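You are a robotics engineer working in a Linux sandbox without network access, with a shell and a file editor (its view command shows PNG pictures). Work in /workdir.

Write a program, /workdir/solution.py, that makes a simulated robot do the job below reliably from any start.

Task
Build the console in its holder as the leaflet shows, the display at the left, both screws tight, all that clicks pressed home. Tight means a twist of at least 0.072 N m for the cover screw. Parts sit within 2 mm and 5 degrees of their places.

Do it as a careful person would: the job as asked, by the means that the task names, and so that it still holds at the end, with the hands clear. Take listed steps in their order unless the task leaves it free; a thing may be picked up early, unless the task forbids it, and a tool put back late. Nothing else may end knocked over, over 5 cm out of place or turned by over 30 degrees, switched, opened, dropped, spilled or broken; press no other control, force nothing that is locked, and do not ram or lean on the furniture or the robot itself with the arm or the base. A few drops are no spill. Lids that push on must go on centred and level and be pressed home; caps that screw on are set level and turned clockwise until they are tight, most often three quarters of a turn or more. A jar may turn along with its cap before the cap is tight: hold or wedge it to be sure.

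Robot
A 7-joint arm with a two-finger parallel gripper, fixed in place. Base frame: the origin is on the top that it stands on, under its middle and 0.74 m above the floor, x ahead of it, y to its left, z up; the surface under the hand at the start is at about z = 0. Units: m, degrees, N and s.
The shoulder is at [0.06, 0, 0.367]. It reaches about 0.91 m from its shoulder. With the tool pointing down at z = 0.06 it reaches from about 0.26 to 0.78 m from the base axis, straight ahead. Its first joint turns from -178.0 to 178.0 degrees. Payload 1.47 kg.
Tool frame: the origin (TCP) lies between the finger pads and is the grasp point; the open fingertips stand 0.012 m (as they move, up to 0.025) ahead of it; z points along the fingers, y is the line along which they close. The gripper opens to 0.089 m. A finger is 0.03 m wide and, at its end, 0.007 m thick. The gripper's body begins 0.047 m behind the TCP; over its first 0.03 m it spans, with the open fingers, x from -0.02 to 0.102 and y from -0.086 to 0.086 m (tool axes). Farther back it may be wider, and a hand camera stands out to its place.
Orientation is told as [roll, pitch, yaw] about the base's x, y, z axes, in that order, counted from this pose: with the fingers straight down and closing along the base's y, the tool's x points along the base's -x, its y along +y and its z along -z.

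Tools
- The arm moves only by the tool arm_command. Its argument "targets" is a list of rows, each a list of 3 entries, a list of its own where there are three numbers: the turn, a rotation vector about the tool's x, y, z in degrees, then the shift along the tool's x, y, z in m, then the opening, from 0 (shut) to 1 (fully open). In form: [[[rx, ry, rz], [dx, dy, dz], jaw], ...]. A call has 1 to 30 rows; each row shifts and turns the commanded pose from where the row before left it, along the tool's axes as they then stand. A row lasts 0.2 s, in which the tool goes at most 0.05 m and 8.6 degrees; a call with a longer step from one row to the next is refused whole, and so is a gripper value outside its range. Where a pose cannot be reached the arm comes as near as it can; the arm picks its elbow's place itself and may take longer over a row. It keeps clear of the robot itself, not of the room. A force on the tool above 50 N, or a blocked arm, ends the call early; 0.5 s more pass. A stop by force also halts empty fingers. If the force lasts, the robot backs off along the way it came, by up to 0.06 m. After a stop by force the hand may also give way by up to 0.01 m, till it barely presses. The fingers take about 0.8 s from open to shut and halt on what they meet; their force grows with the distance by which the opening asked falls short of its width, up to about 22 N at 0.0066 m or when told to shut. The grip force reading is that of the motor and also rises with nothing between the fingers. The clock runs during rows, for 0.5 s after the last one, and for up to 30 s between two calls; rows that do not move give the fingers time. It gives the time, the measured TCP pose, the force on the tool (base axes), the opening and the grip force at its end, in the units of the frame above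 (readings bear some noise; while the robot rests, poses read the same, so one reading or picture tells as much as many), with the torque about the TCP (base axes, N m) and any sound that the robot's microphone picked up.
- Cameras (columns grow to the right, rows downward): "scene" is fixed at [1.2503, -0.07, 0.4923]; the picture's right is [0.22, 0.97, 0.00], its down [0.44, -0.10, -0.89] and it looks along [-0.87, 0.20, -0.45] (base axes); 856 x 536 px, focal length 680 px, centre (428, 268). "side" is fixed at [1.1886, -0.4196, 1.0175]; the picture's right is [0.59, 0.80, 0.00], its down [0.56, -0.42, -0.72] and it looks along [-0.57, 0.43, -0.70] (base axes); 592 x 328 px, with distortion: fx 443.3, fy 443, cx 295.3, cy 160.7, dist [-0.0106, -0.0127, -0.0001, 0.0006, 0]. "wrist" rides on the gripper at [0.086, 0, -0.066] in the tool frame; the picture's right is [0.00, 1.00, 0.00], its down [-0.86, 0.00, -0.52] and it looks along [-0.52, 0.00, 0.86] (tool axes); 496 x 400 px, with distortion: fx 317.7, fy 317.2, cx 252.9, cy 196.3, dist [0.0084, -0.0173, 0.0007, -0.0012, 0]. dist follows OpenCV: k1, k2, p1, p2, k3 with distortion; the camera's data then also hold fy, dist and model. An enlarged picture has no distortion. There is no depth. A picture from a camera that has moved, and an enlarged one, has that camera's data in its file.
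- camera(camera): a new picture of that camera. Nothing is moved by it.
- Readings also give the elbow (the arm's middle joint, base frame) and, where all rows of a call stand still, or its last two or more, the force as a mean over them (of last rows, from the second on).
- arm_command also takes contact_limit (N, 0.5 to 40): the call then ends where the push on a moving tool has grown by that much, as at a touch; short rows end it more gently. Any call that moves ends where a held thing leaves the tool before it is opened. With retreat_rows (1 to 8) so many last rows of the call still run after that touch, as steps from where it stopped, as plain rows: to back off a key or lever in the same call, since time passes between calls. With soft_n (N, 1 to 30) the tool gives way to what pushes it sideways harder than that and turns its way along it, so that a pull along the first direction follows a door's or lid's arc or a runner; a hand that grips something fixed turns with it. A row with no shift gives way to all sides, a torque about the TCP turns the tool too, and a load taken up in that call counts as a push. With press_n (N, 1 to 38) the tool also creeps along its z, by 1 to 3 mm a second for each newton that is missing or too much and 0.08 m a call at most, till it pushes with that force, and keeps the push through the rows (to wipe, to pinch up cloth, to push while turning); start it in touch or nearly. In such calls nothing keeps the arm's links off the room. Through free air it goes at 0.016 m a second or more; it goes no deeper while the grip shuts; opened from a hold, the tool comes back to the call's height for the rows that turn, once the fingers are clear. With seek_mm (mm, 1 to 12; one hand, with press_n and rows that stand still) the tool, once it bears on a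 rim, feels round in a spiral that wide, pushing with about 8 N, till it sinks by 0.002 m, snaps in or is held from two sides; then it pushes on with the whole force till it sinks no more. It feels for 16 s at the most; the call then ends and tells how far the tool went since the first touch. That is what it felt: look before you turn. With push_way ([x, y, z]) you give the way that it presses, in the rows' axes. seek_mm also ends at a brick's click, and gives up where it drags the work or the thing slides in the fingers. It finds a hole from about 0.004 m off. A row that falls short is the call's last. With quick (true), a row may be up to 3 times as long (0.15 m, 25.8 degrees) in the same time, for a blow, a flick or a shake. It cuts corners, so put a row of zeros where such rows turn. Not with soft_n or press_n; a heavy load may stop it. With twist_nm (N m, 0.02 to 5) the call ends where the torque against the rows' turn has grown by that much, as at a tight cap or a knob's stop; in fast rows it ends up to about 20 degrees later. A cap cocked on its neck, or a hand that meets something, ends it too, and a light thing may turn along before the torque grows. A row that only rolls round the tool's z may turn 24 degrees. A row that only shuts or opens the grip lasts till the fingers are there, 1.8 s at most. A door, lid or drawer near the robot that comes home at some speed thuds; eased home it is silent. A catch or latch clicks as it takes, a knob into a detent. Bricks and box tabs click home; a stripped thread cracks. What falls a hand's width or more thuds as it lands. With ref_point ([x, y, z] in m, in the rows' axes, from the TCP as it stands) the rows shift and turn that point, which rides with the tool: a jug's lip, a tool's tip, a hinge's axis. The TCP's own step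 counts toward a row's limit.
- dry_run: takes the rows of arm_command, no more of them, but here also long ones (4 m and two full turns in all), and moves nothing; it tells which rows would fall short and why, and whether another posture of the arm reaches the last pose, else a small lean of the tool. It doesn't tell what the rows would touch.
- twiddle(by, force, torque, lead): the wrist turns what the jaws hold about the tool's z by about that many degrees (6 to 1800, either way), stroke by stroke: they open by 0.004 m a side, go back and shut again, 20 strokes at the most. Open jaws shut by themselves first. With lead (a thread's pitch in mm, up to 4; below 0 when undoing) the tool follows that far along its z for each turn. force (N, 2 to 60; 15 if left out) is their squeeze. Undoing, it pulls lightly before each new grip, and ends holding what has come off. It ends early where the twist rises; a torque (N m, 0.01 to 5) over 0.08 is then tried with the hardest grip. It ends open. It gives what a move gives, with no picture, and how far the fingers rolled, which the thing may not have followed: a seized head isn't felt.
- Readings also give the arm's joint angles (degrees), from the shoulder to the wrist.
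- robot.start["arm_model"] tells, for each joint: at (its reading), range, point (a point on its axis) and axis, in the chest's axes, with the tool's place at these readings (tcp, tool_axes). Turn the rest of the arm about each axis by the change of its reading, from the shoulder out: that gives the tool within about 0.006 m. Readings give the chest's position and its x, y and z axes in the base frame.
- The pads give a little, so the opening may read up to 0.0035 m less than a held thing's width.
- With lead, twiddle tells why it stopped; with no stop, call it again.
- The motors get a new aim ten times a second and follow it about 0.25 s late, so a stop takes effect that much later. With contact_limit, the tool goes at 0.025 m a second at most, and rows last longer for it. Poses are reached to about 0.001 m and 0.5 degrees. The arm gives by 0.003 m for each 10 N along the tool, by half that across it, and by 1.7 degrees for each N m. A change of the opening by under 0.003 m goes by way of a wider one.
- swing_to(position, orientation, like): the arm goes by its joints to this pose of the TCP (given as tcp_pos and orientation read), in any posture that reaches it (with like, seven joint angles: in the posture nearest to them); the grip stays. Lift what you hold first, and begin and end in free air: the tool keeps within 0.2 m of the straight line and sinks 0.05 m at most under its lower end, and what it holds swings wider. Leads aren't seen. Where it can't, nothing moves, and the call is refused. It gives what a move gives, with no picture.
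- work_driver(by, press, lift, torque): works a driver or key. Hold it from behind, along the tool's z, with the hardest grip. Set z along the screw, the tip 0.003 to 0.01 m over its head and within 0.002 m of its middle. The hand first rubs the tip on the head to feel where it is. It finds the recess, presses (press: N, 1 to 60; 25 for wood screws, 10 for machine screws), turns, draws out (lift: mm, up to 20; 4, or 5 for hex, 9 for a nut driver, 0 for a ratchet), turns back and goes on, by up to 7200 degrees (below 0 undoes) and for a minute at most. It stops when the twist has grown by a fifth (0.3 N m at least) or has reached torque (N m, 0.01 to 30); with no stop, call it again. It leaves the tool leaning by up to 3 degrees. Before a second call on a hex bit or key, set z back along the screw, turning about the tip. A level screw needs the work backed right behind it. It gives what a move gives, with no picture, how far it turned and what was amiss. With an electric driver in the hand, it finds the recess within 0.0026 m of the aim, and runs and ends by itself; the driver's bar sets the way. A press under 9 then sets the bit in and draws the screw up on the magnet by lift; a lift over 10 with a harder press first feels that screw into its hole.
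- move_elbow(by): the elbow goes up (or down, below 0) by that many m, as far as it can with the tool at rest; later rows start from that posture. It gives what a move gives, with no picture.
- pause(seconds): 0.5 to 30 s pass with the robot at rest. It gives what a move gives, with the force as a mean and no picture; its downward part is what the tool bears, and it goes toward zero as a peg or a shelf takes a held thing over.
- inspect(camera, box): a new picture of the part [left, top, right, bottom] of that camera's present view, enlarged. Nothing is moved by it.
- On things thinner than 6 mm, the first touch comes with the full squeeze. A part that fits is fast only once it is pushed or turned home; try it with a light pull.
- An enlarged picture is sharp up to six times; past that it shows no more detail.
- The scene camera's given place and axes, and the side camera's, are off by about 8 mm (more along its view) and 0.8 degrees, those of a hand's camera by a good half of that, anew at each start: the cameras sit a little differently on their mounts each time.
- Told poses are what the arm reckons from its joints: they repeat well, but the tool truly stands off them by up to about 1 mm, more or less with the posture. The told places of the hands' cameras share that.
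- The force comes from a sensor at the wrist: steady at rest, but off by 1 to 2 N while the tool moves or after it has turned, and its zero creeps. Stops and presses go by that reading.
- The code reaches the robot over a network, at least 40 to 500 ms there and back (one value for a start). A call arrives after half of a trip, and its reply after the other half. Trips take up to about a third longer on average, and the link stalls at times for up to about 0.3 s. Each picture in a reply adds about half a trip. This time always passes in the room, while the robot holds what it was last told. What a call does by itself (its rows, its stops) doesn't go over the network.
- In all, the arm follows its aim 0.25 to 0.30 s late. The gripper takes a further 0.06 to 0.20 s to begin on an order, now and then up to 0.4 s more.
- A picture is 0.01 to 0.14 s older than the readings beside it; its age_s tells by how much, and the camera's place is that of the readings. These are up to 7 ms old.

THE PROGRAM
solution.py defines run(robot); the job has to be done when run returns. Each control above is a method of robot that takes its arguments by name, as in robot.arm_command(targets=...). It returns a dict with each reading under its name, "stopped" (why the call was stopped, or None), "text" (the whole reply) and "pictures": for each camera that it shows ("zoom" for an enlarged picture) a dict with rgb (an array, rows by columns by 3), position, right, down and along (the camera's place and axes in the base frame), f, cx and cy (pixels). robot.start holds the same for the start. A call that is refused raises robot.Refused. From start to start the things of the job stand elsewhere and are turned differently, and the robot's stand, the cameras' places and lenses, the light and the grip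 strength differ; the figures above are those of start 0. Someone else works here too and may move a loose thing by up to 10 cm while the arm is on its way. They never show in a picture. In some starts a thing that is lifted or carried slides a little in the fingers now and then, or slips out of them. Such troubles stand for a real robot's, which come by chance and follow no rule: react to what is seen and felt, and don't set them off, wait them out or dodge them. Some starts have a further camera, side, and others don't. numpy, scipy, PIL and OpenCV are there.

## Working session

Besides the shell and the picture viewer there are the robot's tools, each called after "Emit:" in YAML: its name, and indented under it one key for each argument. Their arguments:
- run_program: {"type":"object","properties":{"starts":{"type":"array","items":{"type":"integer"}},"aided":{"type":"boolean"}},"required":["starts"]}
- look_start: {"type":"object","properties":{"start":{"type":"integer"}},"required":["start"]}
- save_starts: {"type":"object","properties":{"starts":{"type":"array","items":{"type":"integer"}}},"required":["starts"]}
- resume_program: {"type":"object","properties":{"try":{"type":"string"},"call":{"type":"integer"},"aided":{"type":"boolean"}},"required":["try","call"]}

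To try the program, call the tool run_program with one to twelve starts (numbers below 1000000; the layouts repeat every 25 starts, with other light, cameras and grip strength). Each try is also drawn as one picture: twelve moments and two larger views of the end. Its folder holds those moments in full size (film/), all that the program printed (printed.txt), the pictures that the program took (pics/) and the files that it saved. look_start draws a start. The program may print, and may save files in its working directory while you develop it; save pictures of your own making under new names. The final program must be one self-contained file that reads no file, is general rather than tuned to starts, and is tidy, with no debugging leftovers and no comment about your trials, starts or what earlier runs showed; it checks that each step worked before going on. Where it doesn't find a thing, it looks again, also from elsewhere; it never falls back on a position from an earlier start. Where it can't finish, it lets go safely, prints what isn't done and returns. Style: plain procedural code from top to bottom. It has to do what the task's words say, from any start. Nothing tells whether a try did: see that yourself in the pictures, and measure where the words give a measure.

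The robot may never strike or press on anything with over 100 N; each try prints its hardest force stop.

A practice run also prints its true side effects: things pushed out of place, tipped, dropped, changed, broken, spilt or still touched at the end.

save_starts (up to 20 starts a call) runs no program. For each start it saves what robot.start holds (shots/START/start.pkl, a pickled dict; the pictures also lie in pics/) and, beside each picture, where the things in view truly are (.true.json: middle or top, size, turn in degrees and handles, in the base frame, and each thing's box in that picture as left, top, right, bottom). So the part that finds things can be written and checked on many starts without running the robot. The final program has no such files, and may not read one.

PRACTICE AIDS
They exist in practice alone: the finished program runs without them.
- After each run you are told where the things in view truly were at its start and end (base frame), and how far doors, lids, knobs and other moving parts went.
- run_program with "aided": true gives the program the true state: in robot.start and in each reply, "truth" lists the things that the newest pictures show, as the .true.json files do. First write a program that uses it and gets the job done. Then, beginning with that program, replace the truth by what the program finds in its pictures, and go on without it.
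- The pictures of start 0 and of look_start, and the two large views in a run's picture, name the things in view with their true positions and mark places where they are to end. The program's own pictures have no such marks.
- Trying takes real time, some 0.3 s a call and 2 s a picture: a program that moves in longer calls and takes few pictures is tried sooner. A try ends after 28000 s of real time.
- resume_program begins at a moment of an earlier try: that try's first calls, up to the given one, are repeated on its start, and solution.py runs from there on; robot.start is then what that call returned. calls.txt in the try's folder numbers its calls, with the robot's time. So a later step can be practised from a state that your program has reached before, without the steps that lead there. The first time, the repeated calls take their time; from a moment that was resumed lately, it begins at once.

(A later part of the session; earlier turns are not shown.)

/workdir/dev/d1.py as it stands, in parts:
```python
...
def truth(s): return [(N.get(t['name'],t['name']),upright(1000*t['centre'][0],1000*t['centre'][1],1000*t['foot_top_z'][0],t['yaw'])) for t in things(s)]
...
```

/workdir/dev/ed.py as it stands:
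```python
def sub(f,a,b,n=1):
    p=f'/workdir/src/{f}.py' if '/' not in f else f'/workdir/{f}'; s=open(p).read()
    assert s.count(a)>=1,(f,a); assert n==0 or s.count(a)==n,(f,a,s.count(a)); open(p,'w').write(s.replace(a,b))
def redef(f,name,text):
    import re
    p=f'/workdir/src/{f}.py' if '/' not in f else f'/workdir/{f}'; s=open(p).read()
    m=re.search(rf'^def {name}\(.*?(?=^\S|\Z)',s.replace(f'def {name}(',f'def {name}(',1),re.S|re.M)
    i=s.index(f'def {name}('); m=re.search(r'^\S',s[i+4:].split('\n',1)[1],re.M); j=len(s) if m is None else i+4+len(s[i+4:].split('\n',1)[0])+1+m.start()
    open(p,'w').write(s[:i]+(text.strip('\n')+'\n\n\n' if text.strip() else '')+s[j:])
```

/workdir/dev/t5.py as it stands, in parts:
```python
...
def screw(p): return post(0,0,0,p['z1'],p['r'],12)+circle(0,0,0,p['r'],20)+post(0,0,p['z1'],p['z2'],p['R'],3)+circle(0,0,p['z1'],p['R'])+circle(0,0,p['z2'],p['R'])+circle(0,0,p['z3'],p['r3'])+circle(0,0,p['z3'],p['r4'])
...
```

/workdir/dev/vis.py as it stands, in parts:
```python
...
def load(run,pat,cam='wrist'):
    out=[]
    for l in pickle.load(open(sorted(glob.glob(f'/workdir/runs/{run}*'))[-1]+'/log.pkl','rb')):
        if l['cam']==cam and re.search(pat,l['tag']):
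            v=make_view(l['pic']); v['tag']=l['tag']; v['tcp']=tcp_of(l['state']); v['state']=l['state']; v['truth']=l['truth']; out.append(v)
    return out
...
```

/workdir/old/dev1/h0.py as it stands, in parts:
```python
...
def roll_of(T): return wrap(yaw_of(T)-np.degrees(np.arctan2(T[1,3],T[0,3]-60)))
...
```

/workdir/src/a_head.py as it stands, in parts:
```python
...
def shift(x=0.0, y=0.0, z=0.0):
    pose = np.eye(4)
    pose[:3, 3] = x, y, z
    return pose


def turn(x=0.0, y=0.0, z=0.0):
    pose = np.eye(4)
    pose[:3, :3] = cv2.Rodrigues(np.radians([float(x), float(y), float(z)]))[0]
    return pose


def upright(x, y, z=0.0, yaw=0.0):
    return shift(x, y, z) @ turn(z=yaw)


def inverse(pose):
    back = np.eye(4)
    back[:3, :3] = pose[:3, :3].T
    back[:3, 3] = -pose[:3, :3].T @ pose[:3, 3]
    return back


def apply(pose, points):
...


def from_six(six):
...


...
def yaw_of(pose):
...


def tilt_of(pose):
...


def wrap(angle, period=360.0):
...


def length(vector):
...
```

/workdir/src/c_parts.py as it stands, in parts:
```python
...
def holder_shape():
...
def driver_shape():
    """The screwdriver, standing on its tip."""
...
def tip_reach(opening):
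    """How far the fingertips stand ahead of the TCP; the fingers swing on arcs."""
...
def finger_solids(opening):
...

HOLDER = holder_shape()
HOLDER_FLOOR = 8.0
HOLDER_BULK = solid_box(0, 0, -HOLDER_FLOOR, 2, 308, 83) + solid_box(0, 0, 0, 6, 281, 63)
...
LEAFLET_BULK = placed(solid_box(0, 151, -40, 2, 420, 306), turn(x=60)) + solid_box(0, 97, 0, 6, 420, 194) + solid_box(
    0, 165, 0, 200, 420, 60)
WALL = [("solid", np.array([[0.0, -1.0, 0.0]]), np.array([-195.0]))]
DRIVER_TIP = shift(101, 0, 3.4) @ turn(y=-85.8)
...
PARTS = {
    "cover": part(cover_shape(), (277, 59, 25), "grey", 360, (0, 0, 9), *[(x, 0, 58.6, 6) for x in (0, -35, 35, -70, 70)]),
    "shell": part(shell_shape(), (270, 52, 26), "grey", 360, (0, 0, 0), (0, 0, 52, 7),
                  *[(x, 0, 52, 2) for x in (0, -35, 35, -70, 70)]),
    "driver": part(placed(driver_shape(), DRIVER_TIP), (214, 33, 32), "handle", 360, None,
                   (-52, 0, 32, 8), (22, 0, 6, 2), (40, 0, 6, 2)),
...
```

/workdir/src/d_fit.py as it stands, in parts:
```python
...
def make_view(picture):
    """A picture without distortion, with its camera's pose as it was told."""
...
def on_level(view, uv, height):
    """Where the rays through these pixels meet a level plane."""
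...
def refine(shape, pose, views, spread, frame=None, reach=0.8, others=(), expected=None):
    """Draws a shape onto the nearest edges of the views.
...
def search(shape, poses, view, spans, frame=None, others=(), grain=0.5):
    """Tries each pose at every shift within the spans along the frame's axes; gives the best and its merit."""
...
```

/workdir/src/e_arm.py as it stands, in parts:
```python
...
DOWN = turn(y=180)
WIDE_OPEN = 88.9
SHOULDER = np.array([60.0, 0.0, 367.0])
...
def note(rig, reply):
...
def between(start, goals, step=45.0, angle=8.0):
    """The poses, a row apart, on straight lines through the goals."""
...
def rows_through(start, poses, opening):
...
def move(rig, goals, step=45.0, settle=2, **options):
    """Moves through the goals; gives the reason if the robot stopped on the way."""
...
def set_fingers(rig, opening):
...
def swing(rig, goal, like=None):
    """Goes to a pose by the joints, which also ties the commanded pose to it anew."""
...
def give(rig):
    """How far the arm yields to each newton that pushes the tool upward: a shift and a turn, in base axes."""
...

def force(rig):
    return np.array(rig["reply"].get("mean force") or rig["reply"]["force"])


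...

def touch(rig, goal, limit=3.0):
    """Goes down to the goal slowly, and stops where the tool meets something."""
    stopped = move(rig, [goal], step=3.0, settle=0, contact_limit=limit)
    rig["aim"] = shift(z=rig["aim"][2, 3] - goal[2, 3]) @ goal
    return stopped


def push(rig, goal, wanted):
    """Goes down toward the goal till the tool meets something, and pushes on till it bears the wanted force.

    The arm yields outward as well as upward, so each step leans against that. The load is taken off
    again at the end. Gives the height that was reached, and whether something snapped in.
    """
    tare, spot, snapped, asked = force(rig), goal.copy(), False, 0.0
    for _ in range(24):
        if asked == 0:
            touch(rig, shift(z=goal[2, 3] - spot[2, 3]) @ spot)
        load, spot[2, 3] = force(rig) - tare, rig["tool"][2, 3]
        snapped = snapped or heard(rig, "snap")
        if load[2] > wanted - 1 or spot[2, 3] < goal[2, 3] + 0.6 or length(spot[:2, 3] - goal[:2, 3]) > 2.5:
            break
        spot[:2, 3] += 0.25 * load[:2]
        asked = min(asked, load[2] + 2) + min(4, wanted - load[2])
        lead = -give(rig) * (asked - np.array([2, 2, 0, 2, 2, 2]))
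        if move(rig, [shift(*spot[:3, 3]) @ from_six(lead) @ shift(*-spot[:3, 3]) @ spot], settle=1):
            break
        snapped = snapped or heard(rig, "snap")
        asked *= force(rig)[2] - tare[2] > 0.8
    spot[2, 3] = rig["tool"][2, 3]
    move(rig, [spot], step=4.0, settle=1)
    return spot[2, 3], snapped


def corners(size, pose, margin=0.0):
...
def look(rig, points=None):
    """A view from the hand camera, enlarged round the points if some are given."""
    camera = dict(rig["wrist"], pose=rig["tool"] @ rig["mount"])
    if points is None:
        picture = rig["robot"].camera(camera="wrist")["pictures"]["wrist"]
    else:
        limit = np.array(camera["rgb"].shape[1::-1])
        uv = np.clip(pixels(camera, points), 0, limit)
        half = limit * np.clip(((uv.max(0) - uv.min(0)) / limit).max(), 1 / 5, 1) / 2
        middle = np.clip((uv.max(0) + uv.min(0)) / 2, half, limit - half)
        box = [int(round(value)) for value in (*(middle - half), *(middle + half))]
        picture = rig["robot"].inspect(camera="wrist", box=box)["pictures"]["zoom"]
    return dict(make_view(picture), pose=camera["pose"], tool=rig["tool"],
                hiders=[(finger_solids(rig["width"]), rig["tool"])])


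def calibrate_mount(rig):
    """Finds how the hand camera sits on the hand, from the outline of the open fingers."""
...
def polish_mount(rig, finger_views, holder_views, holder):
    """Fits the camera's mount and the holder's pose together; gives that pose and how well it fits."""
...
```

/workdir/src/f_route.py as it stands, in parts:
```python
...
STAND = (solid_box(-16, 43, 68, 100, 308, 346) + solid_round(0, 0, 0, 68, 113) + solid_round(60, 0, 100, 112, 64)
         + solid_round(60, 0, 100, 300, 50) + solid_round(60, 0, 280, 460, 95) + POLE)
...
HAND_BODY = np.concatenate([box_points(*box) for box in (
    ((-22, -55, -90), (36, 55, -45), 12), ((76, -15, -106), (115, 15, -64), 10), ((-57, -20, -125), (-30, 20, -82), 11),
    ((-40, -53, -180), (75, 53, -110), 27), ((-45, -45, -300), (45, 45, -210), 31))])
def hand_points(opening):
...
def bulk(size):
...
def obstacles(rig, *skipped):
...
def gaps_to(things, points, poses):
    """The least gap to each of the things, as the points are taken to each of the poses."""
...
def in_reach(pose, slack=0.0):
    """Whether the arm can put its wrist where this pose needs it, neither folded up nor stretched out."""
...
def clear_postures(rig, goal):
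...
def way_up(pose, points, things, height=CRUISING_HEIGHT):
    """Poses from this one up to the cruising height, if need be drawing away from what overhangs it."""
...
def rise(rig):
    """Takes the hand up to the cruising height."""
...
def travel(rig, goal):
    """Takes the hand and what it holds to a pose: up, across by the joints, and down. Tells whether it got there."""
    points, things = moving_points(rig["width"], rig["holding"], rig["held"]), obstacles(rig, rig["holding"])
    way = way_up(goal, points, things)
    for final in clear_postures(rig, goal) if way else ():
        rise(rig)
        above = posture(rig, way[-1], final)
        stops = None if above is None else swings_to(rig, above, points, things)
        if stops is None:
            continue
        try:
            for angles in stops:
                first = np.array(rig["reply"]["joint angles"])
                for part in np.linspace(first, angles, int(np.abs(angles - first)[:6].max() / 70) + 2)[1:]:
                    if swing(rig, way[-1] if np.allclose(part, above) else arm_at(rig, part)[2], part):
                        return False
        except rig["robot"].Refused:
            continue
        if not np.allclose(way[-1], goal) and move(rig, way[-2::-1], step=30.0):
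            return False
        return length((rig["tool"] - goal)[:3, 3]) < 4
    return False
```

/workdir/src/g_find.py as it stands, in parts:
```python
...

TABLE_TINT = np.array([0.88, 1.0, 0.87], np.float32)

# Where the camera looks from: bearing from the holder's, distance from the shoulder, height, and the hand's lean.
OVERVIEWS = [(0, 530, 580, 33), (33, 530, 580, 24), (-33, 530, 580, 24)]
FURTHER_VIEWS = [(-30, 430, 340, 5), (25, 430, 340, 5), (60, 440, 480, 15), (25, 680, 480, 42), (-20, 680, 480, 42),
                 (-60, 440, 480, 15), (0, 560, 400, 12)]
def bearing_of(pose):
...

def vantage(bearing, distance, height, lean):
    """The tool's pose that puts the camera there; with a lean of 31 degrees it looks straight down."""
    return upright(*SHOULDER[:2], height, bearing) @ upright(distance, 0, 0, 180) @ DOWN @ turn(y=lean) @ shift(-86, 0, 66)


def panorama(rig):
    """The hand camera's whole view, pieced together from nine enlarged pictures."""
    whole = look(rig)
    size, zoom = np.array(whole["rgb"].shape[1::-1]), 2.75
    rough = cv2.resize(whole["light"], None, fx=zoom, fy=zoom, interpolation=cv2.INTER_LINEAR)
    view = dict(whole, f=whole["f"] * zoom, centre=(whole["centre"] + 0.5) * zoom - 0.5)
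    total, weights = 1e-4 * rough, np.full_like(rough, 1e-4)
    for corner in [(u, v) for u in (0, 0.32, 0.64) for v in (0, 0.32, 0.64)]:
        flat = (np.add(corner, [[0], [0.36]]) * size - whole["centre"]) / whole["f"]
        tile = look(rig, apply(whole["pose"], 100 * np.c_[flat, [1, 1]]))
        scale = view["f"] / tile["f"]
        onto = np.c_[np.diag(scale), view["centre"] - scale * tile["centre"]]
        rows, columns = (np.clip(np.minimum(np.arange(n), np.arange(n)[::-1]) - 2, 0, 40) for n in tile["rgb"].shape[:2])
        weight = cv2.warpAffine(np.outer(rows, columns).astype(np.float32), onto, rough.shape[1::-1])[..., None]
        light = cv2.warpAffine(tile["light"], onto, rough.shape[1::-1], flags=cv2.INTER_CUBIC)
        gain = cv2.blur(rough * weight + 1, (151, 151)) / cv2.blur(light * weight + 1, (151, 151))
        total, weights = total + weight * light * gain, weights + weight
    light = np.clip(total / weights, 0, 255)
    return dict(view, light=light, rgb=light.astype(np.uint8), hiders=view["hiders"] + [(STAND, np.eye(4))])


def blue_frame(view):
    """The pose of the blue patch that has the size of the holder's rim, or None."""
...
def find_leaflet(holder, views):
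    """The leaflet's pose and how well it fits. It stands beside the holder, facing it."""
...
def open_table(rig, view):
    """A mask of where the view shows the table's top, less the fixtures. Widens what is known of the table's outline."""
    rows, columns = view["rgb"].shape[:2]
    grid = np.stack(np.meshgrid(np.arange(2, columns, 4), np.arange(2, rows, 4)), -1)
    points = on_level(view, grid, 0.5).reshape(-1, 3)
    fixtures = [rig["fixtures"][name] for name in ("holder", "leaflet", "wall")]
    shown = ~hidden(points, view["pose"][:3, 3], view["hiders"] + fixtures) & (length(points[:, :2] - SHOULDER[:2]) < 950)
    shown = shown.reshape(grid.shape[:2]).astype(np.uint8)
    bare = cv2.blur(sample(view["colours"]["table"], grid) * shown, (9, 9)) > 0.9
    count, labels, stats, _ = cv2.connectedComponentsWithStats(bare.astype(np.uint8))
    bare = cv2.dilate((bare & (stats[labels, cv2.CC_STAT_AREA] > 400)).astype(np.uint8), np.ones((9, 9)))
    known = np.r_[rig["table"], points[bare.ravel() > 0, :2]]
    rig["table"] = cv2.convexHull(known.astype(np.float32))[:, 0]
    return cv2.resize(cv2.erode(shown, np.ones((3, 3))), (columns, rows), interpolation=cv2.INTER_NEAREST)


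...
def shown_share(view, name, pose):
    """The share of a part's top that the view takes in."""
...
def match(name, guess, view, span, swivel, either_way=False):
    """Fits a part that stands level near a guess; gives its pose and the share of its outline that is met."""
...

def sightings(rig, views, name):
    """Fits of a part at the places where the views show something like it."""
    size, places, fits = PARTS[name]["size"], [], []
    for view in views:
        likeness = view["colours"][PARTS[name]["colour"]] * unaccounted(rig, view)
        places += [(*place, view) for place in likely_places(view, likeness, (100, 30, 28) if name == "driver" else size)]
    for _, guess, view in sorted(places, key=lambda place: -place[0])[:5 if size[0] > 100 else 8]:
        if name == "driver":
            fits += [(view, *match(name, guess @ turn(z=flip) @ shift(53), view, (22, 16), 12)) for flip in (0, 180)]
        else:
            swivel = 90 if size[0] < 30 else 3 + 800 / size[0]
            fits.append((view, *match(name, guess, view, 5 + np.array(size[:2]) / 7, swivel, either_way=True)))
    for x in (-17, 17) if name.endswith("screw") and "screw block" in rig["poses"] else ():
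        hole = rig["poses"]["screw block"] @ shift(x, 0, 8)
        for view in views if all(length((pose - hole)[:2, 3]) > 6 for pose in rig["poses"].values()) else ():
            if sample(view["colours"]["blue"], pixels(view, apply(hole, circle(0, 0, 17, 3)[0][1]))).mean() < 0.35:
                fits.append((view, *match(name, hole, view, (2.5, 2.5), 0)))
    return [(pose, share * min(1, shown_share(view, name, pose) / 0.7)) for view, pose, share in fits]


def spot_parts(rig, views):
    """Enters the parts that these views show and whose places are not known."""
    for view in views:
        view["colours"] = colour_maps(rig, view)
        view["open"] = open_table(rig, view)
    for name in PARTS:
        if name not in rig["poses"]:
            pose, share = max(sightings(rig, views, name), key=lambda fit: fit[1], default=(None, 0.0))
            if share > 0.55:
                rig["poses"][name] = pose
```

```bash
cd /workdir; python - <<'E'
exec(open('/workdir/dev/ed.py').read())
sub('g_find','''    return [(pose, share * min(1, shown_share(view, name, pose) / 0.7)) for view, pose, share in fits]
''','''    return [(pose, credit(rig, view, name, pose, share)) for view, pose, share in fits]
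''')
sub('g_find','''def sightings(rig, views, name):''','''def credit(rig, view, name, pose, share):
    """How far a fit can be believed: less if it is cut off or was looked for there in vain, not if its double fits better."""
    if name in DOUBLES and share > FITS and match(DOUBLES[name], pose, view, (6, 6), 90)[1] > share:
        return 0.0
    misses = sum(other == PARTS[name]["size"] and length((pose - place)[:2, 3]) < 8 for other, place in rig["misses"])
    return share * min(1, shown_share(view, name, pose) / (0.7 if name == "driver" else 0.9)) * 0.85 ** misses


def sightings(rig, views, name):''')
sub('g_find','if share > 0.55:','if share > FITS:')
sub('g_find','''np.float32)

# Where''','''np.float32)
FITS = 0.55
DOUBLES = {"safety tag": "red button", "red button": "safety tag"}

# Where''')
sub('g_find',''', hiders=view["hiders"] + [(STAND, np.eye(4))])''',')')
sub('e_arm','''hiders=[(finger_solids(rig["width"]), rig["tool"])])''','''hiders=[(finger_solids(rig["width"]), rig["tool"]), (STAND[:1], np.eye(4))])''')
sub('g_find','''    fixtures = [rig["fixtures"][name] for name in ("holder", "leaflet", "wall")]
''','''    fixtures = [(STAND, np.eye(4)), *rig["fixtures"].values()]
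''')
s=open('/workdir/src/f_route.py').read(); i=s.index('POLE ='); j=s.index('TABLE =')
open('/workdir/src/f_route.py','w').write(s[:i]+s[j:]); sub('c_parts','HOLDER = holder_shape()',s[i:j]+'HOLDER = holder_shape()')
sub('f_route','''        if not np.allclose(way[-1], goal) and move(rig, way[-2::-1], step=30.0):
            return False
        return length((rig["tool"] - goal)[:3, 3]) < 4
''','''        return not move(rig, way[-2::-1], step=30.0, settle=1) and length((rig["tool"] - goal)[:3, 3]) < 4
''')
open('/workdir/src/g_find.py','a').write('''def view_from(rig, bearing, distance, height, lean):
    """A list with the panorama from that vantage; empty if the arm cannot get there."""
    if not travel(rig, vantage(bearing, distance, height, lean)):
        return []
    if rig["opening"] < WIDE_OPEN:
        set_fingers(rig, WIDE_OPEN)
    rig["finger views"] = rig["finger views"] or calibrate_mount(rig)
    return [panorama(rig)]


def holder_bearing(rig):
    glimpses = [blue_frame(make_view(picture)) for picture in rig["robot"].start["pictures"].values()]
    for bearing in [bearing_of(pose) for pose in glimpses if pose is not None] + [0, 35, -35]:
        if abs(bearing) < 90 and travel(rig, vantage(bearing, *OVERVIEWS[0][1:])):
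            pose = blue_frame(look(rig))
            if pose is not None:
                return bearing_of(pose)
    raise RuntimeError("the holder was not found")


def measure_holder(rig, overview):
    """Looks closely at both ends of the holder, which also settles how the camera sits on the hand."""
    views = [overview]
    for x, roll, back in ((-130, 0, 0), (130, 0, 50), (130, 70, 0), (-130, 70, 40)):
        above = [rig["holder"] @ upright(x, 0, 78, yaw) @ DOWN @ shift(-back) for yaw in (roll, roll + 180)]
        if travel(rig, min(above, key=roll_of)):
            views.append(look(rig, corners((30, 63, 6), rig["holder"] @ shift(x), 5)))
    rig["holder"], share = polish_mount(rig, rig["finger views"], views, rig["holder"])
    if share < 0.4:
        raise RuntimeError("the holder could not be measured")


def survey(rig):
    """Finds the holder, the leaflet that tells its left from its right, and the parts."""
    move(rig, [shift(z=70) @ rig["aim"]], settle=0)
    bearing = holder_bearing(rig)
    views = [view for aside, *rest in OVERVIEWS for view in view_from(rig, bearing + aside, *rest)]
    views = [dict(view, pose=view["tool"] @ rig["mount"]) for view in views]
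    fits = [(*refine(HOLDER, pose, [view], (5, 5, 0.5, 0.01, 0.01, 2), reach=2.5), view)
            for view, pose in zip(views, map(blue_frame, views)) if pose is not None]
    if not fits or not rig["finger views"]:
        raise RuntimeError("the hand camera gave no clear picture of the holder and the fingers")
    holder, _, overview = max(fits, key=lambda fit: fit[1])
    leaflet, share = find_leaflet(holder, views)
    if share < 0.45:
        raise RuntimeError("the leaflet was not found")
    rig["holder"] = holder if holder[:3, 0] @ leaflet[:3, 0] > 0 else holder @ turn(z=180)
    rig["fixtures"] = {"holder": (HOLDER_BULK, holder), "leaflet": (LEAFLET_BULK, leaflet), "wall": (WALL, leaflet)}
    measure_holder(rig, overview)
    spot_parts(rig, [dict(view, pose=view["tool"] @ rig["mount"]) for view in views])
    for aside, *rest in FURTHER_VIEWS:
        if len(rig["poses"]) < len(PARTS):
            spot_parts(rig, view_from(rig, bearing + aside, *rest))


def locate(rig, name):
    """Looks for a part whose place is not known: first where it was last seen, then all over the table."""
    vantages = [(bearing_of(rig["holder"]) + aside, *rest) for aside, *rest in OVERVIEWS + FURTHER_VIEWS]
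    if name in rig["last seen"]:
        distance = length(rig["last seen"][name][:2, 3] - SHOULDER[:2])
        eye = np.clip(distance + 60, 440, 680)
        vantages.insert(0, (bearing_of(rig["last seen"][name]), eye, 400, 31 + np.degrees(np.arctan2(distance - eye, 480))))
    for place in vantages:
        if name not in rig["poses"]:
            spot_parts(rig, view_from(rig, *place))
    if name not in rig["poses"]:
        raise RuntimeError(f"the {name} was not found")


''')
sub('g_find','''def vantage(''','''def roll_of(tool):
    """How far the hand is rolled from having its camera on the side away from the robot."""
    return abs(wrap(yaw_of(tool) - bearing_of(tool)))


def vantage(''')
E
cat > src/h_grip.py <<'E'
# ---------------------------------------------------------------- taking things and setting them down

LEANS = (0, 15, -15, 24, -24, 32, -32, 40, 48, 56)
FINGER_ROOM = 9.0
STAND_OFF = 45.0


def room_for(rig, tool, points, things):
    """The gap that the hand keeps at this pose and on its last stretch there; below 0 if it does not fit."""
    if not in_reach(tool, 5) or not in_reach(tool @ shift(z=-STAND_OFF), 2):
        return -1.0
    near = [thing for thing in things[2:] if length(thing[1][:2, 3] - tool[:2, 3]) < 400 or thing[0] is WALL]
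    for poses in ([tool], [tool @ shift(z=-back) for back in (0, 12, 28, STAND_OFF)]):
        gaps = gaps_to(things[:2] + near, points, poses)
        room = min(gaps[1] - 8, gaps[2:].min() - 1.5) if gaps[0] > 0.4 else -1.0
        if room < 0:
            break
    return room


def attainable(rig, tool, points, things):
    return bool(clear_postures(rig, tool)) and way_up(tool @ shift(z=-STAND_OFF), points, things) is not None


def awkwardness(tool, room):
    return (roll_of(tool) / 140) ** 3 + tilt_of(tool @ DOWN) / 30 + 3 / (min(room, 10) + 1) + (not in_reach(tool, 15))


def workable(rig, name, options):
    """Of these (part's pose, grip, width, handicap), those that the hand can take, the easiest first."""
    things, rated = obstacles(rig, name), []
    hands = {width: hand_points(width + FINGER_ROOM) for width in {option[2] for option in options}}
    for pose, grip, width, handicap in options:
        room = room_for(rig, pose @ grip, hands[width], things)
        if room > 0:
            rated.append((handicap + awkwardness(pose @ grip, room), pose, grip, width))
    for _, pose, grip, width in sorted(rated, key=lambda entry: entry[0]):
        if attainable(rig, pose @ grip, hands[width], things):
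            yield pose, grip, width


def moving_grips(name, pose):
    """All grips that serve to move a part, upright or leaning."""
    options, own = [], [(bulk(PARTS[name]["size"]), np.eye(4))]
    for rank, (place, hand_turn, width, height) in enumerate(PARTS[name]["grips"]):
        for yaw in range(0, 360, 15) if hand_turn is None else (hand_turn, hand_turn + 180):
            grips = [grip_pose(place, yaw, width, height, lean) for lean in LEANS]
            options += [(pose, grip, width, 0.4 * rank) for grip in grips if gaps_to(own, HAND_BODY, [grip])[0] > 2]
    return options


def grip_pose(place, yaw, width, height, lean=0.0):
    """The tool's pose in a part's frame. A leaning hand takes the part with the low corners of its fingers."""
    inset = min(12.0, (1.2 + width / 12) / max(np.tan(np.radians(abs(lean))), 1e-6))
    side = 1 if lean >= 0 else -1
    corner = upright(place, 0, height + 3, yaw) @ DOWN @ shift(-side * inset)
    return corner @ turn(y=lean) @ shift(side * 12, 0, 3 - tip_reach(width))


def free_spots(rig, name, near):
    """Places on the table with nothing close by, within easy reach; the handiest first."""
    things, spots = obstacles(rig, name)[1:], []
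    for bearing in range(-90, 121, 6):
        for distance in range(290, 651, 45):
            spot = upright(*SHOULDER[:2], 0, bearing) @ shift(distance)
            if cv2.pointPolygonTest(rig["table"], tuple(spot[:2, 3]), True) > 45:
                room = gaps_to(things, [(0, 0, 3)], [spot]).min()
                cost = 0.3 * length((spot - near)[:2, 3]) + abs(distance - 470) - 3 * min(room, 90)
                spots += [(cost, spot)] * int(room > 36)
    return [spot for _, spot in sorted(spots, key=lambda entry: entry[0])]


def resting_places(rig, name, options_at):
    """Poses on the table in which a part lies free and can be taken with one of the wanted grips."""
    pose, things, size = rig["poses"][name], obstacles(rig, name)[1:], PARTS[name]["size"]
    for spot in free_spots(rig, name, pose)[:30]:
        for yaw in (0, 30, -30, 60, -60, 90, -90, 135, -135, 180):
            goal = spot @ turn(z=yaw_of(pose) - bearing_of(pose) + yaw)
            on_table = all(cv2.pointPolygonTest(rig["table"], tuple(point[:2]), True) > 25 for point in corners(size, goal))
            if on_table and gaps_to(things, part_points(name), [goal]).min() > 18:
                if next(workable(rig, name, options_at(goal)), None):
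                    yield goal


def plan_move(rig, name, goals):
    """A grip on the part where it lies, and the first of the goals at which that grip can set it down."""
    grips = [option for option, _ in zip(workable(rig, name, moving_grips(name, rig["poses"][name])), range(10))]
    for goal in goals if grips else ():
        for pose, grip, width in grips:
            if next(workable(rig, name, [(goal, grip, width, 0)]), None):
                return (pose, grip, width), goal
    raise RuntimeError(f"the hand has no room to move the {name}")


def forget(rig, name):
    rig["last seen"][name] = rig["poses"].pop(name)


def close_view(rig, name, pose, margin):
    return look(rig, corners(PARTS[name]["size"], pose, margin))


def approach(rig, name, pose, grip):
    """Brings the hand before a part and measures it from two sides. Gives its pose, or None if it is not as expected."""
    shape, period = PARTS[name]["shape"], PARTS[name]["period"]
    before = pose @ grip @ shift(z=-STAND_OFF)
    points, things = hand_points(rig["opening"]), obstacles(rig)
    asides = [before @ shift(x, 0, -25) for x in (-60, 50)]
    asides = [aside for aside in asides if in_reach(aside, 5) and gaps_to(things, points, between(before, [aside], 20)).min() > 8]
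    if not travel(rig, (asides + [before])[0]):
        return None
    views = [close_view(rig, name, pose, 14)]
    found, share = match(name, pose, views[0], (12, 12), 90 if name == "safety tag" else 6, either_way=True)
    if share > FITS - 0.1 and length(corners(PARTS[name]["size"], found) - corners(PARTS[name]["size"], pose)).max() < 7:
        move(rig, [found @ grip @ shift(z=-30)])
        views.append(close_view(rig, name, found, 4))
        found, share = refine(shape, found, views, (3, 3, 1, 0.01, 0.01, 3 if period else 0.01), reach=1.2)
        if share > FITS:
            return found
    rig["poses"][name] = found if share > FITS else pose
    if share <= FITS:
        rig["misses"].append((PARTS[name]["size"], pose))
        forget(rig, name)
    return None


def take(rig, name, pose, grip, width):
    """Picks a part up; tells whether the hand holds it."""
    rise(rig)
    set_fingers(rig, width + FINGER_ROOM)
    found = approach(rig, name, pose, grip)
    if found is None:
        return False
    rig["poses"][name] = shift(z=pose[2, 3] - found[2, 3]) @ found
    goal = shift(z=np.clip(found[2, 3] - pose[2, 3], -0.5, 1)) @ rig["poses"][name] @ grip
    touch(rig, goal)
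    if length((rig["tool"] - goal)[:3, 3]) < 3:
        set_fingers(rig, 0)
        if -3 < rig["width"] - width < 2.5:
            swivel = 1 if PARTS[name]["period"] else 0.01
            view = close_view(rig, name, found, 3)
            found = refine(PARTS[name]["shape"], found, [view], (1, 1, 0.01, 0.1, 0.1, swivel))[0]
            rig.update(holding=name, held=inverse(rig["tool"]) @ found, grip_width=rig["width"])
            return True
        set_fingers(rig, width + FINGER_ROOM)
    move(rig, [goal @ shift(z=-STAND_OFF)], step=15.0)
    forget(rig, name)
    return False


def still_held(rig):
    """Whether the fingers still have the part; if not, it has to be looked for."""
    if rig["holding"] and rig["width"] < rig["grip_width"] - 3:
        rig["poses"][rig["holding"]] = rig["tool"]
        forget(rig, rig["holding"])
        rig["holding"] = None
    return rig["holding"] is not None


def check_grip(rig, view):
    """Measures how the part now sits between the fingers, in case it has slid."""
    shape, tool = PARTS[rig["holding"]]["shape"], rig["tool"]
    pads = tool @ shift(z=tip_reach(rig["width"]) - 5)
    pose, share = refine(shape, tool @ rig["held"], [view], (0.2, 0.5, 0.2, 0.3, 0.4, 0.5), pads)
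    if share < 0.8:
        tilts = np.arange(-16, 17) * min(1.5, 100 / PARTS[rig["holding"]]["size"][0])
        slid = search(shape, [pads @ turn(y=tilt) @ inverse(pads) @ pose for tilt in tilts], view, (9, 0, 7), pads)[0]
        slid, better = refine(shape, slid, [view], (2, 0.5, 2, 0.3, 3, 0.5), pads)
        pose = slid if better > max(FITS, share + 0.12) else pose
    rig["held"] = inverse(tool) @ pose


def release(rig, pose, room=FINGER_ROOM):
    """Opens the fingers and draws them back from the part, which now has this pose."""
    rig["poses"][rig["holding"]] = pose
    rig["holding"], away = None, rig["aim"] @ shift(z=-STAND_OFF)
    set_fingers(rig, rig["width"] + room)
    if move(rig, [away], step=15.0, settle=1):
        swing(rig, away)


def lower(rig, goal):
    """Lowers what the hand holds in small steps till the table bears it."""
    move(rig, [shift(z=3) @ goal], step=5.0)
    tare = force(rig)[2]
    for height in np.arange(1.8, -3, -0.6):
        move(rig, [shift(z=height) @ goal], settle=1)
        if force(rig)[2] > tare + 0.6:
            break


def relocate(rig, name, goals):
    """Moves a part to one of these poses on the table; tells whether it got there."""
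    option, goal = plan_move(rig, name, goals)
    if not take(rig, name, *option):
        return False
    return set_down(rig, goal)


def carry(rig, goal):
    """Takes the held part to a pose; tells whether it is still held."""
    for _ in range(3):
        arrived = travel(rig, goal @ inverse(rig["held"]))
        if not still_held(rig) or arrived:
            return still_held(rig)
    raise RuntimeError(f"the arm found no way to carry the {rig['holding']}")


def set_down(rig, goal):
    if not carry(rig, shift(z=18) @ goal):
        return False
    check_grip(rig, close_view(rig, rig["holding"], rig["tool"] @ rig["held"], 8))
    lower(rig, goal @ inverse(rig["held"]))
    release(rig, goal)
    return True


E
cat > src/i_build.py <<'E'
# ---------------------------------------------------------------- fitting the parts

# For each part: what it goes onto, from how high, the push in newtons, whether it clicks, and
# how far along the console the hand keeps from its middle to stay clear of its neighbours.
FITTING = {
    "shell": ("holder", 22, 12, False, 0),
    "display board": ("shell", 24, 12, False, 0),
    "key board": ("shell", 24, 12, False, 0),
    "beeper": ("shell", 28, 10, True, -4),
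    "green button": ("key board", 26, 13, True, 0),
    "yellow button": ("key board", 26, 13, True, 0),
    "red button": ("key board", 26, 13, True, 0),
    "cover": ("shell", 40, 12, False, 0),
    "left screw": ("cover", 22, 4, False, 0),
    "right screw": ("cover", 22, 4, False, 9),
    "window": ("cover", 22, 12, True, 0),
    "knob": ("cover", 22, 12, True, 0),
    "safety tag": ("cover", 22, 12, True, 0),
}
NUDGES = [(0, 0), (0, 0), (0.7, 0), (-0.7, 0), (0, 0.6), (0, -0.6)]


def seat_of(rig, name):
    base = FITTING[name][0]
    if base == "holder":
        return rig["holder"]
    return rig["poses"][base] @ shift(*np.subtract(PARTS[name]["seat"], PARTS[base]["seat"]))


def fitting_grips(rig, name, pose):
    """The upright grips with which a part that lies so can be put in its seat."""
    place, _, width, height = PARTS[name]["grips"][0]
    options = []
    for yaw in (0, 180):
        grip = grip_pose(place + FITTING[name][4], yaw, width, height)
        tool = seat_of(rig, name) @ grip
        if roll_of(tool) < 165 and gaps_to([(STAND, np.eye(4))], HAND_BODY, [tool])[0] > 15:
            options += [(pose @ turn(z=spin), grip, width, (roll_of(tool) / 140) ** 3)
                        for spin in range(0, 360, PARTS[name]["period"] or 15)]
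    return options


def built_shapes(rig, *skipped):
    return [(HOLDER, rig["holder"])] + [(PARTS[name]["shape"], rig["poses"][name]) for name in rig["built"] if name not in skipped]


def measure_built(rig, name, view, near, hiders=()):
    """Measures the holder or a fitted part anew, as the hand camera sees it from here."""
    places, shape = (rig, HOLDER) if name == "holder" else (rig["poses"], PARTS[name]["shape"])
    others = built_shapes(rig, name)[name == "holder":] + list(hiders)
    pose, share = refine(shape, places[name], [view], (0.7, 0.7, 0.01, 0.01, 0.01, 0.1), near, 1.0, others)
    if share > FITS:
        places[name] = pose


def offer(rig, name, nudge):
    """Lines the held part up over its seat and pushes it in. Gives how far it stands proud, and whether it clicked."""
    base, height, wanted = FITTING[name][:3]
    size, seat = PARTS[name]["size"], seat_of(rig, name)
    view = look(rig, np.r_[corners(size, seat, 12), corners(size, shift(z=height) @ seat, 3)])
    check_grip(rig, view)
    measure_built(rig, base, view, seat, [(PARTS[name]["shape"], rig["tool"] @ rig["held"])])
    goal = seat_of(rig, name) @ shift(*nudge) @ inverse(rig["held"])
    move(rig, [shift(z=height - 4) @ goal], settle=1)
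    reached, clicked = push(rig, shift(z=-5) @ goal, wanted)
    return reached - goal[2, 3], clicked


def press_home(rig, name):
    """Presses on a part's top with the shut fingers; tells whether it is home."""
    top = seat_of(rig, name) @ shift(z=PARTS[name]["size"][2] + tip_reach(0))
    goal = min((top @ turn(z=yaw) @ DOWN for yaw in (90, -90)), key=roll_of)
    set_fingers(rig, 0)
    if not travel(rig, shift(z=12) @ goal):
        return False
    reached, clicked = push(rig, shift(z=-5) @ goal, 22)
    move(rig, [shift(z=STAND_OFF) @ goal], step=15.0)
    return clicked or abs(reached - goal[2, 3]) < 1.0


def looks_seated(rig, name):
    """Measures the part that was just let go, from two sides; tells whether it lies in its seat."""
    seat, period = seat_of(rig, name), PARTS[name]["period"]
    views = [close_view(rig, name, seat, 8)]
    asides = [rig["aim"] @ shift(x, 0, -10) for x in (-60, 50)]
    for aside in [aside for aside in asides if in_reach(aside, 10)][:1]:
        move(rig, [aside])
        views.append(close_view(rig, name, seat, 8))
    spread = 1, 1, 2, 0.01, 0.01, 1 if period else 0.01
    pose, share = refine(PARTS[name]["shape"], rig["poses"][name], views, spread, others=built_shapes(rig, name))
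    rig["poses"][name] = pose
    return share > FITS - 0.1 and length((pose - seat)[:3, 3]) < 1.8


def put_in(rig, name):
    """Puts the held part in its seat; tells whether it sits there."""
    _, height, _, clicks, _ = FITTING[name]
    if not carry(rig, shift(z=height) @ seat_of(rig, name)):
        return False
    for nudge in NUDGES:
        proud, clicked = offer(rig, name, nudge)
        if clicked or proud < (2.5 if clicks else 1.0):
            release(rig, shift(z=0 if clicks else proud) @ seat_of(rig, name), 5)
            return clicked or (press_home(rig, name) if clicks else looks_seated(rig, name))
        above = shift(z=height) @ seat_of(rig, name) @ inverse(rig["held"])
        move(rig, [above], step=8.0)
        if not still_held(rig):
            return False
        swing(rig, above)
    put_aside(rig)
    return False


def put_aside(rig):
    """Sets the held part down on a free spot of the table."""
    name, pose = rig["holding"], rig["tool"] @ rig["held"]
    goals = [spot @ turn(z=yaw_of(pose) - bearing_of(pose)) for spot in free_spots(rig, name, pose)]
    goals = [goal for goal in goals if gaps_to(obstacles(rig, name)[1:], part_points(name), [goal]).min() > 10]
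    options = [(goal, inverse(rig["held"]), rig["width"], 0.1 * rank) for rank, goal in enumerate(goals[:20])]
    set_down(rig, next(workable(rig, name, options), [rig["poses"][name]])[0])


def fetch(rig, name, options_at):
    """Takes a part with one of the wanted grips, moving it to a free spot first if it lies too far or too close for them."""
    for _ in range(8):
        locate(rig, name)
        option = next(workable(rig, name, options_at(rig["poses"][name])), None)
        if option is None:
            relocate(rig, name, resting_places(rig, name, options_at))
        elif take(rig, name, *option):
            return
    raise RuntimeError(f"the {name} could not be picked up")


def fit_part(rig, name):
    for _ in range(4):
        fetch(rig, name, lambda pose: fitting_grips(rig, name, pose))
        if put_in(rig, name):
            rig["built"].append(name)
            return
    raise RuntimeError(f"the {name} would not go into its seat")


E
cat > src/j_screw.py <<'E'
# ---------------------------------------------------------------- the screwdriver
# It is taken steeply from behind and then tipped on the table till it points along the fingers.

STEEP = 58.0
FROM_BEHIND = shift(-70, 0, 26.3) @ turn(z=180) @ DOWN @ turn(y=STEEP)
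STROKE = 270.0
LONG_STROKES = 6
BIT_PUSH = 8.0
TIGHT = 0.12
SCREW_HEIGHT = 17.5
SCREW_TRAVEL = 4.8


def driver_grips(pose):
    return [(pose, FROM_BEHIND, 33, 0)]


def driver_tip(rig):
    """Where the driver's tip is, in the tool's frame."""
    return (rig["held"] @ DRIVER_TIP)[:3, 3]


def slant_of(rig):
    """The angle by which the driver's tip stands off the tool's axis, toward the camera."""
    return np.degrees(np.arctan2(*driver_tip(rig)[[0, 2]]))


def measure_driver(rig, swivel):
    """Measures how the driver sits in the hand; tells whether it was seen well."""
    shape, tip = driver_shape(), rig["tool"] @ rig["held"] @ DRIVER_TIP
    views = [look(rig, corners((33 + 6 * swivel, 33, 206), tip, 8)), look(rig, corners((20 + 6 * swivel, 20, 40), tip, 10))]
    fits = []
    for tilt in np.arange(-swivel, swivel + 0.1, 0.75):
        pose = rig["tool"] @ turn(y=tilt) @ rig["held"] @ DRIVER_TIP
        pose = search(shape, [pose], views[0], (3, 3, 2 + swivel), pose)[0]
        for reach in (2, 0.8):
            pose, share = refine(shape, pose, views, (2, 1, 2, 1, 2, 0.01), pose @ shift(z=165), reach)
        fits.append((pose, share))
    pose, share = max(fits, key=lambda fit: fit[1])
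    if share > 0.6:
        rig["held"] = inverse(rig["tool"]) @ pose @ inverse(DRIVER_TIP)
    return share > 0.6 or (swivel < 9 and measure_driver(rig, 9))


def tipping_pose(rig, site, slant):
    """The tool's pose, turned as the site is, with the driver at this slant and its tip on the site."""
    return site @ shift(*-apply(turn(y=slant), (0, 0, length(driver_tip(rig)))))


def tipping_site(rig, lean, slants, near):
    """A spot on the table, and a way to lean the hand, where there is room to tip the driver through these slants."""
    things, hand = obstacles(rig, "driver"), hand_points(33 + FINGER_ROOM)
    for spot in free_spots(rig, "driver", near):
        for yaw in (0, 30, -30, 60, -60, 90, -90, 120, -120, 150, -150, 180):
            site = spot @ turn(z=180 + yaw) @ DOWN @ turn(y=lean)
            tools = [tipping_pose(rig, site, slant) for slant in slants]
            drivers = [site @ turn(y=slant) @ turn(x=180) @ inverse(DRIVER_TIP) for slant in slants]
            if all(in_reach(tool, 25) and cv2.pointPolygonTest(rig["table"], tuple(tool[:2, 3]), True) > 45 for tool in tools):
                if min(gaps_to(things[1:], hand, tools).min(), gaps_to(things[1:], part_points("driver"), drivers).min()) > 20:
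                    if all(attainable(rig, tool, hand, things) for tool in tools):
                        return site
    raise RuntimeError("there is no room on the table to turn the screwdriver")


def tip_driver(rig, lean, slant, near):
    """Sets the driver's tip on the table and lowers the hand round it, so that it swivels between the fingers."""
    site = tipping_site(rig, lean, (slant_of(rig), slant), near)
    if not carry(rig, shift(z=25) @ tipping_pose(rig, site, slant_of(rig)) @ rig["held"]):
        return False
    measure_driver(rig, 3)
    first = slant_of(rig)
    move(rig, [shift(z=10) @ tipping_pose(rig, site, first)])
    touch(rig, shift(z=-3) @ tipping_pose(rig, site, first), 2.0)
    move(rig, [shift(z=-1) @ tipping_pose(rig, site, angle) for angle in np.linspace(first, slant, 9)], step=6.0)
    rig["held"] = turn(y=slant - first) @ rig["held"]
    return still_held(rig)


def line_up_driver(rig):
    """Swivels the driver till its tip lies on the tool's axis; tells whether it does."""
    if not tip_driver(rig, -42, 4, rig["tool"]):
        return False
    for _ in range(4):
        measure_driver(rig, 2.25)
        tip = driver_tip(rig)
        if tip[0] < 1.5:
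            break
        move(rig, [rig["aim"] @ shift(tip[0] - 0.7, 0, tip[2] - length(tip))], step=5.0)
        rig["held"] = turn(y=-slant_of(rig)) @ rig["held"]
    return still_held(rig)


def lay_driver_down(rig, near):
    if tip_driver(rig, STEEP, 23.0, near):
        tip = rig["tool"] @ rig["held"] @ DRIVER_TIP
        release(rig, upright(*tip[:2, 3], 0, yaw_of(rig["tool"])) @ shift(-DRIVER_TIP[0, 3]), 14)


def over_screw(rig, name, roll, height):
    """The tool's pose on a screw's axis, with the driver's tip this high over the head of the loose screw."""
    head = seat_of(rig, name) @ shift(z=SCREW_HEIGHT)
    return upright(*head[:2, 3], head[2, 3] + height + driver_tip(rig)[2], bearing_of(head) + roll + 180) @ DOWN


def tip_height(rig, name):
    return rig["tool"][2, 3] - over_screw(rig, name, 0, 0)[2, 3]


def bearing_down(rig, pose, load):
    """The pose to ask for so that the yielding arm stands at this one while it pushes down with the load."""
    lead = -give(rig) * (load - np.array([2, 2, 0, 2, 2, 2]))
    return shift(*pose[:3, 3]) @ from_six(lead) @ shift(*-pose[:3, 3]) @ pose


def drive(rig, name, roll, angle):
    """Turns the bit clockwise from this roll while pushing on it; gives the twist that it then bears."""
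    height = tip_height(rig, name)
    turned = np.r_[0, np.linspace(2, angle - 2, int(angle / 12) + 2), angle, angle]
    poses = [bearing_down(rig, over_screw(rig, name, roll - part, height - part / 450), BIT_PUSH) for part in turned]
    guard = {"twist_nm": 0.3} if angle > 30 else {}
    reply = note(rig, rig["robot"].arm_command(targets=rows_through(rig["aim"], poses, 0), **guard))
    rig["aim"] = rig["tool"] if reply["stopped"] else poses[-1]
    return reply["wrist_torque"][2]


def stroke(rig, name, careful):
    """Sets the bit into the screw, turns it as far as the wrist goes or till it is tight, and lifts the bit out.

    Gives the twist that was reached.
    """
    roll, twist, tare = STROKE / 2, 0.0, rig["reply"]["wrist_torque"][2]
    touch(rig, shift(z=-9 - tip_height(rig, name)) @ rig["aim"], 2.5)
    swing(rig, over_screw(rig, name, roll, tip_height(rig, name)))
    while roll > -STROKE / 2 - 25 * (twist > 0.035) and twist < TIGHT and still_held(rig):
        angle = 6.0 if twist > 0.035 else min(18.0 if careful else 90.0 if roll > 100 else 180.0, roll + STROKE / 2)
        twist = drive(rig, name, roll, angle) - tare
        roll = wrap(yaw_of(rig["tool"]) - bearing_of(rig["tool"])) if rig["reply"]["stopped"] else roll - angle
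    height = tip_height(rig, name)
    for _ in range(8):
        if rig["reply"]["wrist_torque"][2] - tare > 0.025:
            roll += 1.0
            move(rig, [bearing_down(rig, over_screw(rig, name, roll, height), 4)], settle=1)
    move(rig, [over_screw(rig, name, roll, height), over_screw(rig, name, roll, height + 7)], step=4.0, settle=0)
    return twist


def screw_sunk(rig, name):
    """How far a screw has gone in from where it stood loose, or None if it is not seen on its axis."""
    shape, seat = PARTS[name]["shape"], seat_of(rig, name)
    view = close_view(rig, name, seat, 14)
    measure_built(rig, "cover", view, seat)
    seat, others = seat_of(rig, name), built_shapes(rig, name)
    pose = search(shape, [seat @ shift(z=-2)], view, (0, 0, 4.5), others=others, grain=0.2)[0]
    pose, share = refine(shape, pose, [view], (0.05, 0.05, 1, 0.01, 0.01, 0.01), others=others)
    return seat[2, 3] - pose[2, 3] if share > FITS - 0.1 else None


def tighten(rig, name):
    """Runs a screw down with the driver till it bears the twist; tells whether it does."""
    if not carry(rig, over_screw(rig, name, STROKE / 2, 12) @ rig["held"]):
        return False
    for count in range(18):
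        if count % 4 == 0:
            measure_driver(rig, 1.5)
            measure_built(rig, "cover", close_view(rig, name, seat_of(rig, name), 20), seat_of(rig, name))
        height = min(5.0, tip_height(rig, name))
        move(rig, [over_screw(rig, name, STROKE / 2, height) @ shift(*-driver_tip(rig)[:2] * (count % 4 == 0))], settle=1)
        twist = stroke(rig, name, rig["strokes"][name] >= LONG_STROKES)
        rig["strokes"][name] += 1
        if twist >= TIGHT or not still_held(rig):
            return twist >= TIGHT
        angles = np.array(rig["reply"]["joint angles"]) - [0, 0, 0, 0, 0, 0, STROKE]
        swing(rig, over_screw(rig, name, STROKE / 2, tip_height(rig, name)), angles)
    raise RuntimeError(f"the {name} does not get tight")


def put_driver_back(rig, home):
    for _ in range(5):
        locate(rig, "driver")
        if relocate(rig, "driver", [home, *(home @ shift(x, y) for x in (15, 30) for y in (0, 15, -15))]):
            return
    raise RuntimeError("the screwdriver could not be put back")


def tighten_screws(rig):
    locate(rig, "driver")
    home, loose = rig["poses"]["driver"], ["left screw", "right screw"]
    for _ in range(4):
        fetch(rig, "driver", driver_grips)
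        if line_up_driver(rig):
            while loose and still_held(rig) and tighten(rig, loose[0]):
                loose.pop(0)
        if still_held(rig):
            lay_driver_down(rig, home)
        if not loose:
            put_driver_back(rig, home)
            return
    raise RuntimeError("the screws could not be tightened")


E
cat > src/k_run.py <<'E'
# ---------------------------------------------------------------- the job

STEPS = ["shell", "display board", "key board", "beeper", "green button", "yellow button", "red button", "cover",
         "left screw", "right screw", "tightening the screws", "window", "knob", "safety tag"]


def new_rig(robot):
    rig = {"robot": robot, "model": robot.start["arm_model"], "wrist": make_view(robot.start["pictures"]["wrist"]),
           "opening": WIDE_OPEN, "holding": None, "held": None, "finger views": [], "table": np.zeros((0, 2)),
           "fixtures": {}, "poses": {}, "last seen": {}, "misses": [], "built": [],
           "strokes": {"left screw": 0, "right screw": 0}}
    note(rig, robot.start)
    rig.update(aim=rig["tool"], mount=inverse(rig["tool"]) @ rig["wrist"]["told"])
    return rig


def stand_clear(rig):
    """Sets down what the hand still holds, and lifts the hand away."""
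    if still_held(rig):
        if rig["holding"] == "driver" and driver_tip(rig)[2] > 150:
            lay_driver_down(rig, rig["tool"])
        else:
            put_aside(rig)
    rise(rig)


def run(robot):
    rig, steps = new_rig(robot), list(STEPS)
    try:
        survey(rig)
        while steps:
            if steps[0] in PARTS:
                fit_part(rig, steps[0])
            else:
                tighten_screws(rig)
            steps.pop(0)
        print("The console is built.")
    except (RuntimeError, robot.Refused) as trouble:
        print(f"Stopped because {trouble}. Not done: {', '.join(steps)}.")
    try:
        stand_clear(rig)
    except (RuntimeError, robot.Refused) as trouble:
        print(f"The hand could not stand clear: {trouble}.")
E
python - <<'E'
exec(open('/workdir/dev/ed.py').read())
redef('j_screw','bearing_down','')
sub('e_arm','''def force(rig):''','''def bearing_down(rig, pose, load):
    """The pose to ask for so that the yielding arm stands at this one while it pushes down with the load."""
    lead = -give(rig) * (load - np.array([2, 2, 0, 2, 2, 2]))
    return shift(*pose[:3, 3]) @ from_six(lead) @ shift(*-pose[:3, 3]) @ pose


def force(rig):''')
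sub('e_arm','''        lead = -give(rig) * (asked - np.array([2, 2, 0, 2, 2, 2]))
        if move(rig, [shift(*spot[:3, 3]) @ from_six(lead) @ shift(*-spot[:3, 3]) @ spot], settle=1):''','''        if move(rig, [bearing_down(rig, spot, asked)], settle=1):''')
redef('e_arm','touch','''
def touch(rig, goal, limit=3.0):
    """Goes on to the goal slowly, along the fingers, and stops where the tool meets something."""
    stopped = move(rig, [goal], step=3.0, settle=0, contact_limit=limit)
    rig["aim"] = goal @ shift(z=(inverse(goal) @ rig["aim"])[2, 3])
    return stopped
''')
E
cat > dev/d2.py <<'E'
"""offline planner test on all layouts"""
import sys; AA=sys.argv[1:]; sys.argv=['x']; __name__='t'
exec(open('/workdir/dev/d1.py').read())
def world(s):
    st=pickle.load(open(f'/workdir/shots/{s}/start.pkl','rb')); T=truth(s); P={}
    v=make_view(st['pictures']['scene']); H=blue_frame(v)
    # correct the scene camera by the true boxes
    import json; tj=json.load(open(f'/workdir/shots/{s}/pics/000_scene.true.json'))
    for n,Q in T:
        P['left screw' if n=='screw' and 'left screw' not in P else 'right screw' if n=='screw' else n]=Q
    c=v['light']; R,G,B=c[...,0],c[...,1],c[...,2]
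    m=((G>1.6*B)&(R>1.6*B)&(R<1.4*G)&(R>120)); Y=on_level(v,np.argwhere(m)[:,::-1],11); d=length(Y[:,:2]-P['yellow button'][:2,3]); 
    off=np.zeros(2)
    if d.min()<60: q=Y[d.argmin()]; off=P['yellow button'][:2,3]-np.median(Y[length(Y-q)<45,:2],0)
    H=shift(*off)@H
    if H[:2,1]@H[:2,3]<0: H=H@turn(z=180)
    L=P.pop('console leaflet',None)
    if L is not None and H[:3,0]@L[:3,0]<0: H=H@turn(z=180)
    L=L@shift(0,-96.5) if L is not None else H@shift(0,300,-8)
    for n in('left screw','right screw'):
        if n in P and P[n][2,3]>5 and 'screw block' not in P: P['screw block']=P[n]@shift(17,0,-8)
    tab=apply(H,[(-550,-230,0),(480,-230,0),(480,450,0),(-550,450,0)])[:,:2].astype(np.float32)
    return dict(model=st['arm_model'],holder=H,poses=P,table=tab,fixtures={'leaflet':(LEAFLET_BULK,L),'wall':(WALL,L),'holder':(HOLDER_BULK,H)},built=[])
for s in map(int,AA):
    rig=world(s); out=[]; t0=time.process_time()
    for n in STEPS:
        if n not in PARTS: n='driver'
        if n not in rig['poses']:
            out.append(f'(no {n})')
            if n!='driver': rig['poses'][n]=seat_of(rig,n)
            continue
        f=driver_grips if n=='driver' else lambda p:fitting_grips(rig,n,p)
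        if not next(workable(rig,n,f(rig['poses'][n])),None):
            try:
                (p,g,w),goal=plan_move(rig,n,resting_places(rig,n,f)); out.append(f'{n} r{length(p[:2,3]-[60,0]):.0f} l{np.degrees(np.arcsin((p@g)[2,0])):.0f} w{w}')
            except RuntimeError as e: out.append(f'!!{n} r{length(rig["poses"][n][:2,3]-[60,0]):.0f} g{len(f(np.eye(4)))}')
        if n=='driver':
            rig['held']=inverse(FROM_BEHIND)
            try: tipping_site(rig,-42,(25,4),rig['poses'][n]); tipping_site(rig,58,(0,23),rig['poses'][n])
            except RuntimeError: out.append('!!site')
        else: rig['poses'][n]=seat_of(rig,n)
    print(s,'%.0fs'%(time.process_time()-t0),'; '.join(out),flush=True)
E
export OMP_NUM_THREADS=1 OPENBLAS_NUM_THREADS=1; seq 0 24 | xargs -P2 -n13 python dev/d2.py | sort -n
```

```text
Traceback (most recent call last):
  File "/workdir/dev/d2.py", line 35, in <module>
    (p,g,w),goal=plan_move(rig,n,resting_places(rig,n,f)); out.append(f'{n} r{length(p[:2,3]-[60,0]):.0f} l{np.degrees(np.arcsin((p@g)[2,0])):.0f} w{w}')
                 ~~~~~~~~~^^^^^^^^^^^^^^^^^^^^^^^^^^^^^^^
  File "<string>", line 88, in plan_move
  File "<string>", line 80, in resting_places
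NameError: name 'part_points' is not defined. Did you mean: 'all_points'?
Traceback (most recent call last):
  File "/workdir/dev/d2.py", line 35, in <module>
    (p,g,w),goal=plan_move(rig,n,resting_places(rig,n,f)); out.append(f'{n} r{length(p[:2,3]-[60,0]):.0f} l{np.degrees(np.arcsin((p@g)[2,0])):.0f} w{w}')
                 ~~~~~~~~~^^^^^^^^^^^^^^^^^^^^^^^^^^^^^^^
  File "<string>", line 88, in plan_move
  File "<string>", line 80, in resting_places
NameError: name 'part_points' is not defined. Did you mean: 'all_points'?
```

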